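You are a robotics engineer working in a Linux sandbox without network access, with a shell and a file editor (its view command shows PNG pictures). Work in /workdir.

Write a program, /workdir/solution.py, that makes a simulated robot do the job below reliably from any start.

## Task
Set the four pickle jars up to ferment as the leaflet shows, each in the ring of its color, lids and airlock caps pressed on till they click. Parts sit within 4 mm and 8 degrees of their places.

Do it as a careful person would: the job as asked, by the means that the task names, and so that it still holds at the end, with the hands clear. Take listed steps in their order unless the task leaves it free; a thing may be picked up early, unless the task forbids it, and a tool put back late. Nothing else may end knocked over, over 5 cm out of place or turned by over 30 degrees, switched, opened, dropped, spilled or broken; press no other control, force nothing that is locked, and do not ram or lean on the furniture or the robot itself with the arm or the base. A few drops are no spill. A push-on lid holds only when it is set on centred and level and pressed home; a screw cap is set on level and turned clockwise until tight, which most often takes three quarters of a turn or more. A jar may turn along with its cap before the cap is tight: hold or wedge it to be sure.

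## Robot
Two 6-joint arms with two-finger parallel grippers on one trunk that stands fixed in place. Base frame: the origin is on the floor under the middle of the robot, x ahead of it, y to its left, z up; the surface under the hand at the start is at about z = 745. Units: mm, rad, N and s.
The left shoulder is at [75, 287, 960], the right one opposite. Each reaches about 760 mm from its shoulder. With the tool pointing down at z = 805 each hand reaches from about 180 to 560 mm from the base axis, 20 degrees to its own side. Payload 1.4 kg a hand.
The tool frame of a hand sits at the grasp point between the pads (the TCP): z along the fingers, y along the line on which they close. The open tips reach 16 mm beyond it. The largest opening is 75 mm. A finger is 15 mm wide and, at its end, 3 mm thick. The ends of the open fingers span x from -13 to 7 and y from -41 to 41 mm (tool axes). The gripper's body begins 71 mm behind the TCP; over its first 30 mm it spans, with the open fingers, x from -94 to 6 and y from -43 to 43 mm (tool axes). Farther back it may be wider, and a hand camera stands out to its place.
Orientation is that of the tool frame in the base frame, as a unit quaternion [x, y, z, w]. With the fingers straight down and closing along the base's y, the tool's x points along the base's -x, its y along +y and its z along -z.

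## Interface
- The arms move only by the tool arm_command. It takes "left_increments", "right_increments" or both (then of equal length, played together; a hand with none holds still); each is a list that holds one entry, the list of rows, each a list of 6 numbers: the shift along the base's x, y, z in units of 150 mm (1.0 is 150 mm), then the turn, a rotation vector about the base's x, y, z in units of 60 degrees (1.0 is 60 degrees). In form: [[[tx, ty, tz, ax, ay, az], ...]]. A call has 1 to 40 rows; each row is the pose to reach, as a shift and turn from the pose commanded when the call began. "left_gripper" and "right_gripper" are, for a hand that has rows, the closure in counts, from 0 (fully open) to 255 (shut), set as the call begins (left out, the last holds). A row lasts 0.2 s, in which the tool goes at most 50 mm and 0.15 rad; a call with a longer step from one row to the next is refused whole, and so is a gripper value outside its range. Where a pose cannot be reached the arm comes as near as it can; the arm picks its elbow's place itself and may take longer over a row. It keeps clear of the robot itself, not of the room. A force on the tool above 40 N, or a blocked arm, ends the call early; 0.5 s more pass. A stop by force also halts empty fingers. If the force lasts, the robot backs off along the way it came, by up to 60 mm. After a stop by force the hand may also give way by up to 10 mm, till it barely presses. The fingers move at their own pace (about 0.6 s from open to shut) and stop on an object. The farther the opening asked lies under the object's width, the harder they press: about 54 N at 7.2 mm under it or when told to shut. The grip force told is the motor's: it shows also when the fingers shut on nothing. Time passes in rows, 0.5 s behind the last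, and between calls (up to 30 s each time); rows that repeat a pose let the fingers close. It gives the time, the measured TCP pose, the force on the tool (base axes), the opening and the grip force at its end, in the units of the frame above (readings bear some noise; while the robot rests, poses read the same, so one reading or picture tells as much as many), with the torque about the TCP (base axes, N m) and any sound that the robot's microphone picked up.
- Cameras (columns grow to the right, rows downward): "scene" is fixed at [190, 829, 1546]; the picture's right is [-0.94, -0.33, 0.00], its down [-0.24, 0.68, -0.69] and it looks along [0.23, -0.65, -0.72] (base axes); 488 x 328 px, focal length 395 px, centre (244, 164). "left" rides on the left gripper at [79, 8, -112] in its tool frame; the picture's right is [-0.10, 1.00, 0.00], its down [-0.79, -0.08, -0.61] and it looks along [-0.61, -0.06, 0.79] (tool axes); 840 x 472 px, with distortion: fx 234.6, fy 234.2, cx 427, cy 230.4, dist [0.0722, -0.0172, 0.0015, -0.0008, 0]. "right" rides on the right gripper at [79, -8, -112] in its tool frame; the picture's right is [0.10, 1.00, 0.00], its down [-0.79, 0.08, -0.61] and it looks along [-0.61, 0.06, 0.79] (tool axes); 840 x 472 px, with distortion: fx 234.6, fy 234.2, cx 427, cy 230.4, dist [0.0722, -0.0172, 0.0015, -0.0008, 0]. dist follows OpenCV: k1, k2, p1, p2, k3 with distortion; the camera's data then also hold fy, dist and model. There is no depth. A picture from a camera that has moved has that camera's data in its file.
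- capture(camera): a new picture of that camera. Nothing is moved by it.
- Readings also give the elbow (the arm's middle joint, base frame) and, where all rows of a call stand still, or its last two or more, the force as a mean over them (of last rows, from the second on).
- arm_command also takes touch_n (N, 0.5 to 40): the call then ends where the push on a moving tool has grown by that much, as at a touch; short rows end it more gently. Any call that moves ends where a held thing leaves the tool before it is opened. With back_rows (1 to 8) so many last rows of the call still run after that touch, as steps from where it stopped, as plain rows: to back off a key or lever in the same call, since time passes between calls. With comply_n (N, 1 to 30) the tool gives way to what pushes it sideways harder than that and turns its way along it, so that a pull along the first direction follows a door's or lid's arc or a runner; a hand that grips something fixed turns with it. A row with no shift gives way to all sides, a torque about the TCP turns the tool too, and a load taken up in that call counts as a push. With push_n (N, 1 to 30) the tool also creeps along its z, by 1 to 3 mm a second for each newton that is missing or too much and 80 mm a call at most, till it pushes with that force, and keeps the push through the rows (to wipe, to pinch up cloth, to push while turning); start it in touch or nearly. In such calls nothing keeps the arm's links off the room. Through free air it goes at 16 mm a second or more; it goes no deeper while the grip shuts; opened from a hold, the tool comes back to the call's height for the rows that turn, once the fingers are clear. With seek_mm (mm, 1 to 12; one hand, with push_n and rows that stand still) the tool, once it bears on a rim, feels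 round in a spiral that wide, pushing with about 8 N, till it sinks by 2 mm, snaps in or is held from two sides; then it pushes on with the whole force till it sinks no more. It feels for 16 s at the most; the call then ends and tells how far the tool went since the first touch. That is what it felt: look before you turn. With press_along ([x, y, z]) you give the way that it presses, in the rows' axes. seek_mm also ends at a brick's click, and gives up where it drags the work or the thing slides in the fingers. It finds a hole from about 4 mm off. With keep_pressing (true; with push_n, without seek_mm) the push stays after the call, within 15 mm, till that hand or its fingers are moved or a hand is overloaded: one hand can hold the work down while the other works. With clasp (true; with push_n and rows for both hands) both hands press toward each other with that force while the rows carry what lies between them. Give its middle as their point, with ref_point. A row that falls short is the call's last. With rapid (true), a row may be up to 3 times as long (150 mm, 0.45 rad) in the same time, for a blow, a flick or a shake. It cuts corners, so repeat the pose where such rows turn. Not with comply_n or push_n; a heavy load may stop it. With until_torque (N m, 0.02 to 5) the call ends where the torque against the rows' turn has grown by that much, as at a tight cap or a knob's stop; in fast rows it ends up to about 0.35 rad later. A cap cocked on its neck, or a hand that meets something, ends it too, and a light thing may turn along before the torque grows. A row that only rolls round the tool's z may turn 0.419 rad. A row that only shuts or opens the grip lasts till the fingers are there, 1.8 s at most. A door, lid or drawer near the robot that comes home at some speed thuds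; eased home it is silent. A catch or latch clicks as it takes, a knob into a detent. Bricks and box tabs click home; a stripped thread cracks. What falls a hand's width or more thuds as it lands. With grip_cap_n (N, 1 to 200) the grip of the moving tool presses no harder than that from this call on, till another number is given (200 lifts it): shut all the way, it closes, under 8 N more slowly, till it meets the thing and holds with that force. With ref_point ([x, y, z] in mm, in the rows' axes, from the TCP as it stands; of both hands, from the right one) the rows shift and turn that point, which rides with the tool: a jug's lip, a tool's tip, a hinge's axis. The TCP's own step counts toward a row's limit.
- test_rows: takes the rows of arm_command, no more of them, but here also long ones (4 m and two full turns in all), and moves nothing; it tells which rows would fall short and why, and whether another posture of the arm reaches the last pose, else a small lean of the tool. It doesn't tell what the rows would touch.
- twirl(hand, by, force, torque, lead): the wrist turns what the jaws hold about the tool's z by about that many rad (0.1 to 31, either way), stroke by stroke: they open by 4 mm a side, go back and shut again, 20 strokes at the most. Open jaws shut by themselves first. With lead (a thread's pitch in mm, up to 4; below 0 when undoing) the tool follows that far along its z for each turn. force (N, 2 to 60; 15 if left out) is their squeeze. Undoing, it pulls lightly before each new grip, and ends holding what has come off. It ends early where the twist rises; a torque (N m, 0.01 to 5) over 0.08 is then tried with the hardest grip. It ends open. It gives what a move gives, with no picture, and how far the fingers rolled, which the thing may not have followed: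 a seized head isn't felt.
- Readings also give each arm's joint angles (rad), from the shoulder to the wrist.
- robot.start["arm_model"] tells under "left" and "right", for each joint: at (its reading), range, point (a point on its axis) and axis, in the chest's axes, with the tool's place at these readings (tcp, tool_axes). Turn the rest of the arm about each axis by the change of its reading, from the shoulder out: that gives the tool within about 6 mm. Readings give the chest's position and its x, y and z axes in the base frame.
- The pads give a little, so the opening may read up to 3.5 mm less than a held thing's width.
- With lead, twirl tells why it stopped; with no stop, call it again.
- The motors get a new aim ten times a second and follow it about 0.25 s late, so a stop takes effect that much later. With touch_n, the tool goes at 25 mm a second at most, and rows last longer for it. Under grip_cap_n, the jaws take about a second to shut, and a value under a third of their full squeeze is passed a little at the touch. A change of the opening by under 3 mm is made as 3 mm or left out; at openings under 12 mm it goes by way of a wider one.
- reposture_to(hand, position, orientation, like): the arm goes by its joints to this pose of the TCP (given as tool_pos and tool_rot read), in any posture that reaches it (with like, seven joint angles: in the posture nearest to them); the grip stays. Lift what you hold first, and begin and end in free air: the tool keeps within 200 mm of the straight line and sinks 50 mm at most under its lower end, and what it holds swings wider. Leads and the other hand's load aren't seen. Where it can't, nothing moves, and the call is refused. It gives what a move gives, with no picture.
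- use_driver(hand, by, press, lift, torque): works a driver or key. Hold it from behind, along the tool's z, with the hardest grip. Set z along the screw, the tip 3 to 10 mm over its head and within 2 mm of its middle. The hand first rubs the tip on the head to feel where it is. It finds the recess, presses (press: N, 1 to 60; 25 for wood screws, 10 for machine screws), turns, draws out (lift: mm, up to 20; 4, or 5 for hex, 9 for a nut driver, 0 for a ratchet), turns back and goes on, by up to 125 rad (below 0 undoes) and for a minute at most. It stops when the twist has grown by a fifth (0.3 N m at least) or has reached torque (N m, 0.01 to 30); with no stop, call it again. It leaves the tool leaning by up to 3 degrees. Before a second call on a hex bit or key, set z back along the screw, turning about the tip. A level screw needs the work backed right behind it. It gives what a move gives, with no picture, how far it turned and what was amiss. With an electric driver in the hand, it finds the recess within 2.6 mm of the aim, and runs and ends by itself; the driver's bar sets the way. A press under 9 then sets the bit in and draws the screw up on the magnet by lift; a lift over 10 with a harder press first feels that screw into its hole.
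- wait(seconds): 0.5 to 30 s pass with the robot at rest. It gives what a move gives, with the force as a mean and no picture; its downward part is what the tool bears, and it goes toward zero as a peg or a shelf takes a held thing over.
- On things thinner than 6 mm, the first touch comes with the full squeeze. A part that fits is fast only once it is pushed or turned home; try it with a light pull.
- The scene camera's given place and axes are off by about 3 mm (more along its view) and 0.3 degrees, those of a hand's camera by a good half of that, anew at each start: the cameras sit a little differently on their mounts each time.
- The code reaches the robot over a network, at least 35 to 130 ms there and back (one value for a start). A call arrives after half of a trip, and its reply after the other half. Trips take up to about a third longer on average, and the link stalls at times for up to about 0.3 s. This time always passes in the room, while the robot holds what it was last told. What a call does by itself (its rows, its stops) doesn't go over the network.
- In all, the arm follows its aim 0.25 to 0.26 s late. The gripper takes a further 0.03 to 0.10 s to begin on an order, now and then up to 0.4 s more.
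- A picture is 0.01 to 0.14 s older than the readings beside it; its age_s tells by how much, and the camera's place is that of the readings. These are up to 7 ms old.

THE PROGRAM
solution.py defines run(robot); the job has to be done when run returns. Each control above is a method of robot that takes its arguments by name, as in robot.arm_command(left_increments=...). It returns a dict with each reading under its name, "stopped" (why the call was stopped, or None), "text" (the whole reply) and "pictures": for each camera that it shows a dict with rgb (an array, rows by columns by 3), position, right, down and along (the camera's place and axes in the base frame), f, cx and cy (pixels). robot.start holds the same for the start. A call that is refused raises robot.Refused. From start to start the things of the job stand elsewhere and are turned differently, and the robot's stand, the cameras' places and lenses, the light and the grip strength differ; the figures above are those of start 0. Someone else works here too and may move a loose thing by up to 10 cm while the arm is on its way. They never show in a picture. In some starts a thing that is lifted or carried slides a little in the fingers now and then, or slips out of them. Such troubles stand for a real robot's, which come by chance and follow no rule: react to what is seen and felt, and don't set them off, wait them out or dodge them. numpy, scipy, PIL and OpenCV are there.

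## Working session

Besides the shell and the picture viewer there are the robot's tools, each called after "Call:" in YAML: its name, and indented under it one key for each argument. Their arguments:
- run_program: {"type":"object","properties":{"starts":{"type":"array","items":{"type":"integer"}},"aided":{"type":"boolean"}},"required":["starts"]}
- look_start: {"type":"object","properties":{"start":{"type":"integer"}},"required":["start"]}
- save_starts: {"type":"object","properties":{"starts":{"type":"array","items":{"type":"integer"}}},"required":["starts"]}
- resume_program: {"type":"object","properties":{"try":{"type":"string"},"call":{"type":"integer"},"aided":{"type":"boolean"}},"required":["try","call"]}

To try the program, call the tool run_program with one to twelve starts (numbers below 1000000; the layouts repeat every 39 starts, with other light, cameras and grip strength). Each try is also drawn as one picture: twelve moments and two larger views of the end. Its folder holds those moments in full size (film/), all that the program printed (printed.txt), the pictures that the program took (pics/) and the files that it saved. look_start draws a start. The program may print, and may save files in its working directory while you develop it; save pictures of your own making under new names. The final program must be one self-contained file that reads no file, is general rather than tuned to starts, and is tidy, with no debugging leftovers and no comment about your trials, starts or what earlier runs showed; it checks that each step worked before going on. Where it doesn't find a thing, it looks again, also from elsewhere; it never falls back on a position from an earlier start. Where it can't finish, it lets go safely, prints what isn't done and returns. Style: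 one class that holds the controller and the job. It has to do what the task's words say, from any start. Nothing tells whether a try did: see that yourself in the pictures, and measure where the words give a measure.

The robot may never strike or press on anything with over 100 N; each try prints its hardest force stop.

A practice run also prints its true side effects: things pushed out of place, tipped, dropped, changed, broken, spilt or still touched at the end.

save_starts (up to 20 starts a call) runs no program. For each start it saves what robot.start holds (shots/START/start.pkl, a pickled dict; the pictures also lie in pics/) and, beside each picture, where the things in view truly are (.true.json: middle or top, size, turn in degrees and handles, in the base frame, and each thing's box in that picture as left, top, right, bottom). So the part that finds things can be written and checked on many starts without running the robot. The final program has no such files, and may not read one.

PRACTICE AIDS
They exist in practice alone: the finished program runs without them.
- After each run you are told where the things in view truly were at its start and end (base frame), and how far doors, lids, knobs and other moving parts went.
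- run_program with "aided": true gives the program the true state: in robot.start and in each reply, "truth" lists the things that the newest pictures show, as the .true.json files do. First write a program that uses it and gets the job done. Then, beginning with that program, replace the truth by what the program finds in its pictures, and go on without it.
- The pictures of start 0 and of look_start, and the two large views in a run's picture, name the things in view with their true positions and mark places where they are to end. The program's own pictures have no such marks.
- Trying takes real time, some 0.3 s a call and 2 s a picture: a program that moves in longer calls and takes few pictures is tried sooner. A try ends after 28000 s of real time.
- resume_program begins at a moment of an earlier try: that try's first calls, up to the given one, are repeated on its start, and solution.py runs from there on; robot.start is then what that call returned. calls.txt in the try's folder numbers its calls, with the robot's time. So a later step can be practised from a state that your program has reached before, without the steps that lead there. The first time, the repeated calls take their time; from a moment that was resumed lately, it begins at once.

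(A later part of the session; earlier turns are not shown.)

View /workdir/v/b.png

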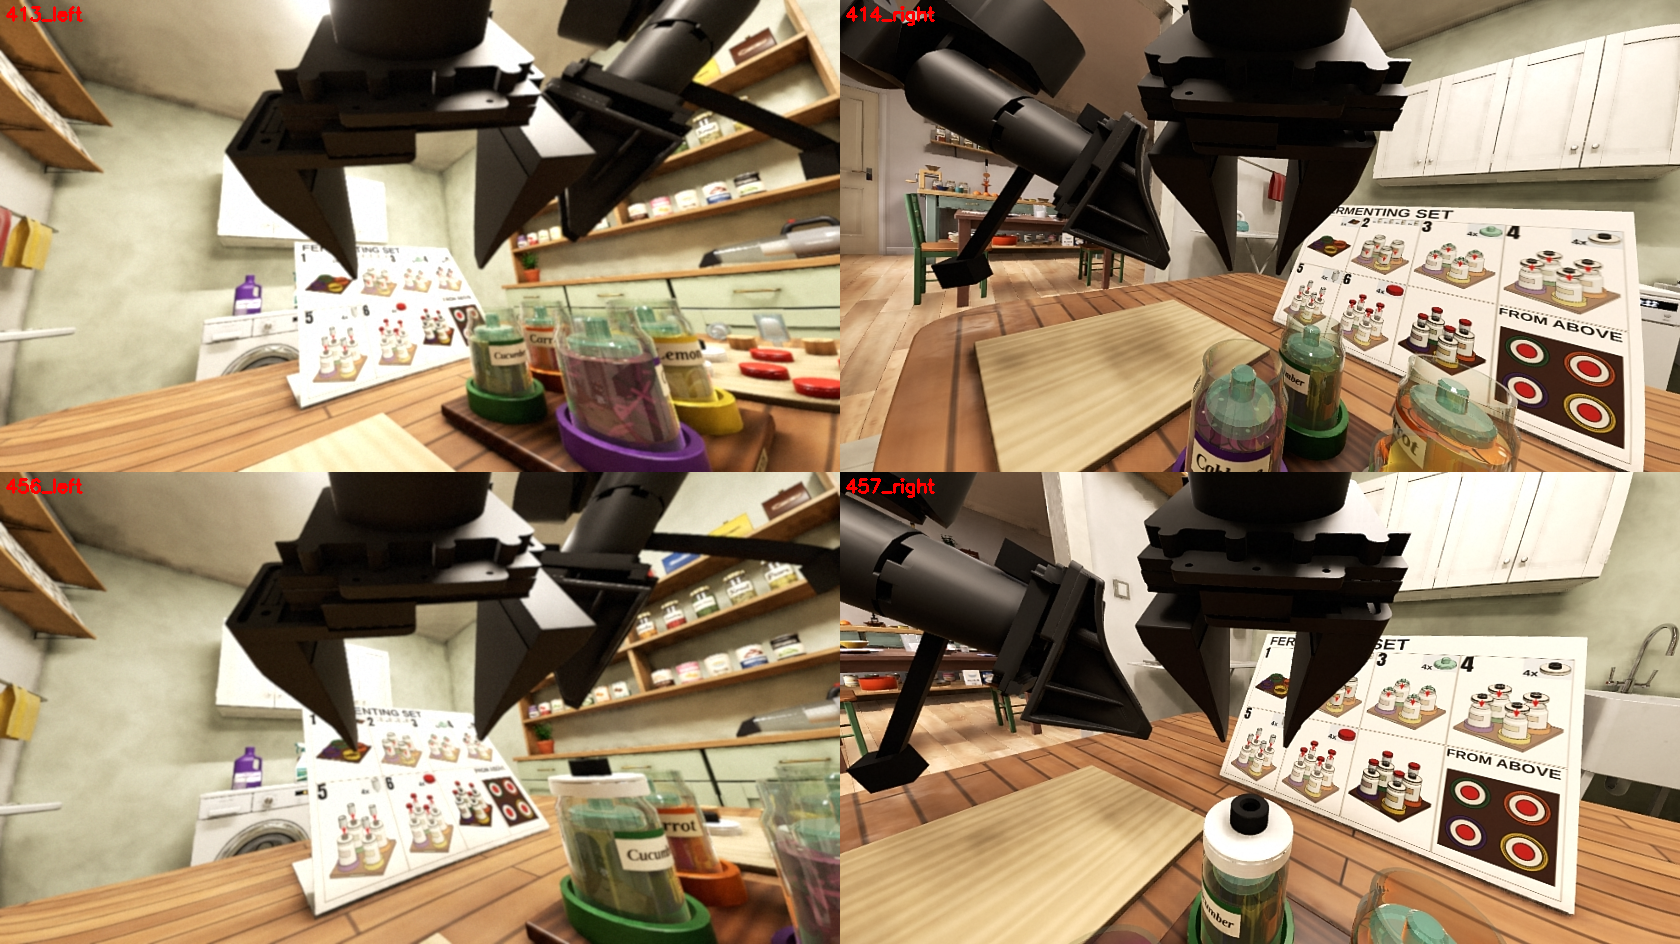

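```bash
cd /workdir && sed -n 1935,2081p solution.py; for d in runs/041_* runs/042_*; do cmp -s $d/solution.py solution.py && echo "$d same file; $(tr '\n' ';' < $d/printed.txt)"; done
```

```text
                self.rise(arm, goal.p[2] + GAPS[part.kind] + APPROACH - part.p[2])
                self.watch(arm, place, anew=True)
                hovered, aside = None, self.random.normal(0, [0.6, 0.6, 0])
        raise Setback(f"the {part.kind} does not go into its place")

    def insert(self, arm, pose, goal, drop):
        """Lowers the held part into its place and presses it home; tells whether it got there.

        It goes on only once it is past the rim, as the soft arm drags sideways what stops it.
        """
        part, gap, self.sounds = arm.part, GAPS[arm.part.kind], []
        entered = goal.p[2] + gap - ENTRY + 3.5
        self.descend(arm, pose, gap - drop, gap - drop - ENTRY)
        for force in NUDGES[part.kind]:
            if part.p[2] > entered and norm((part.p - goal.p)[:2]) < 4.5:
                self.push(arm, force)
        if part.p[2] > entered:
            return False
        try:
            self.descend(arm, pose, gap - drop - ENTRY, -2)
            for force in PUSHES[part.kind]:
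                if not self.clicked() and abs(part.p[2] - goal.p[2]) < (6 if force > 10 else 12):
                    self.push(arm, force)
        except Setback:
            if not (arm.part and self.is_home(part, goal)):
                raise
        return self.is_home(part, goal)

    def clicked(self):
        return any("snap" in sound for sound in self.sounds)

    def is_home(self, part, goal):
        if part.kind in CLICKING:
            return self.clicked()
        return -12 < part.p[2] - goal.p[2] < {"jar": 3.5, "weight": 17, "airlock": 5.5}[part.kind]

    def push(self, arm, force):
        """One stroke down and back that ends in about this force (N), or in as much as the robot permits."""
        q = self.angles(arm)
        for share in np.linspace(1, 0.3, 8):
            lead = share * force * sag(arm.hand, q)
            peak = q + lead + self.friction(arm, q) * np.tanh(lead / 0.02)
            stroke = [*np.linspace(arm.aim, peak, 4)[1:], peak, peak, *np.linspace(peak, arm.aim, 3)[1:]]
            if self.permits(arm, stroke):
                self.send(arm, stroke)
                return

    def seat(self, part, goal):
        move_to(part, goal)
        part.seated, part.doubts, goal.base.doubts = True, 0, 0
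        self.stacks[goal.colour].append(part)

    def put_down(self, arm):
        """Sets the held part down on a free and level place near by."""
        part, still, heights, base = arm.part, self.obstacles(arm), self.heights(), arm_base(arm.hand)
        level = ndimage.minimum_filter(heights * self.area, 29) == ndimage.maximum_filter(heights, 29)
        spots = np.dstack([GRID, heights])[level][::7]
        spots = spots[np.min([distance(spots + 20 * UP, thing) for thing in still], 0) > 55]
        spots = spots[np.argsort(norm(spots - base - [330, 0, -200]) + norm(spots - part.p) / 2)[:150:10]]
        for drop, tilt in itertools.product((0, 6, 15, 30), (0, np.pi / 2, -np.pi / 2, np.pi)):
            for spot in spots:
                r = turn(2, np.arctan2(*(spot - base)[1::-1])) @ turn(1, tilt)
                lying = thing_at(part.kind, spot + UP * (drop - (rim_points(part.kind) @ r[2]).min()), r)
                pose = stance(arm, lying, arm.grip, arm.grip.loose, self.grounds, still, 0.0)
                if pose:
                    self.travel(arm, angles_at(arm, pose, 12 + APPROACH))
                    self.hover(arm, pose, 12)
                    self.descend(arm, pose, 12, -3)
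                    self.let_go(arm, arm.grip.loose, pose.way)
                    return
        raise Setback(f"there is no room to put the {part.kind} down")

    # ---- the job

    def step(self, kind):
        """Takes one part of a kind a stage further: into a hand, into the other hand or into its place."""
        for arm in self.arms:
            if arm.adrift:
                self.travel(arm, REST)
        holder = self.holder()
        plans = (self.plan(goal, brush) for brush in (False, True) for goal in self.goals(kind))
        plan = next((plan for plan in plans if plan), None)
        if holder and not (plan and self.grips_well(holder, holder.grip) and self.setbacks < holder.taken_at + 2):
            self.put_down(holder)
            raise Setback(f"the {kind} has to be taken anew")
        if not plan:
            for part in self.loose(kind):
                part.doubts += 1
            raise Setback(f"no {kind} is to be seen within reach")
        if plan.pick:
            self.fetch(plan.pick.arm, plan.pick.part, plan.pick.grip, plan.pick)
        elif plan.meeting:
            self.hand_over(holder, plan.place.grip, plan.meeting)
        else:
            self.deliver(holder, plan.place)

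    def withdraw(self):
        """Gets the hands clear of whatever they were doing."""
        if all(arm.part for arm in self.arms):
            self.let_go(self.arms[0], self.arms[0].grip.wide, -self.tool(self.arms[0])[1][:, 2])
        for arm in self.arms:
            if self.tool(arm)[0][2] < 950 and self.caddy:
                self.rise(arm, 70)

    def survey(self):
        self.withdraw()
        views = self.look_round()
        self.review(views) if self.caddy else self.learn_room(views)

    def run(self):
        """Works through the kinds of part in the leaflet's order, and looks round again after each setback."""
        informed = False
        for _ in range(160):
            try:
                if not informed:
                    self.survey()
                    informed = True
                done = min(map(len, self.stacks.values()))
                if done == len(PARTS):
                    break
                self.step(PARTS[done])
            except self.troubles as trouble:
                print("Setback:", trouble)
                informed, self.setbacks = False, self.setbacks + 1
                if self.setbacks > 7:
                    break
        self.finish()

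    def finish(self):
        """Lets go of what is still held, moves both hands clear and says what is not done."""
        for action in [self.withdraw] + [functools.partial(self.park, arm) for arm in self.arms]:
            try:
                action()
            except self.troubles as trouble:
                print("Setback:", trouble)
        for colour, stack in self.stacks.items():
            if len(stack) < len(PARTS):
                print(f"Not done in the {colour} ring:", ", ".join(PARTS[len(stack):]))

    def park(self, arm):
        if arm.part:
            self.put_down(arm)
        self.travel(arm, REST)


def run(robot):
    Fermenter(robot).run()
runs/041_start346449 same file; Setback: the jar has to be taken anew;Setback: the weight has slipped out of the left hand;
runs/041_start365703 same file; Setback: the weight has slipped out of the left hand;Setback: the weight has slipped out of the left hand;
runs/041_start402892 same file; 
runs/041_start492228 same file; 
runs/041_start631346 same file; Setback: the weight does not show where it was;
runs/041_start642982 same file; 
runs/041_start715699 same file; 
runs/041_start756916 same file; Setback: the weight has slipped out of the left hand;
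runs/042_start13029 same file; Setback: the weight does not show where it was;
runs/042_start153230 same file; Setback: the airlock does not show where it was;Setback: the airlock does not show where it was;
runs/042_start195999 same file; 
runs/042_start210557 same file; 
runs/042_start298348 same file; 
runs/042_start389512 same file; 
runs/042_start774762 same file; Setback: the weight does not show where it was;
runs/042_start79356 same file; 
```

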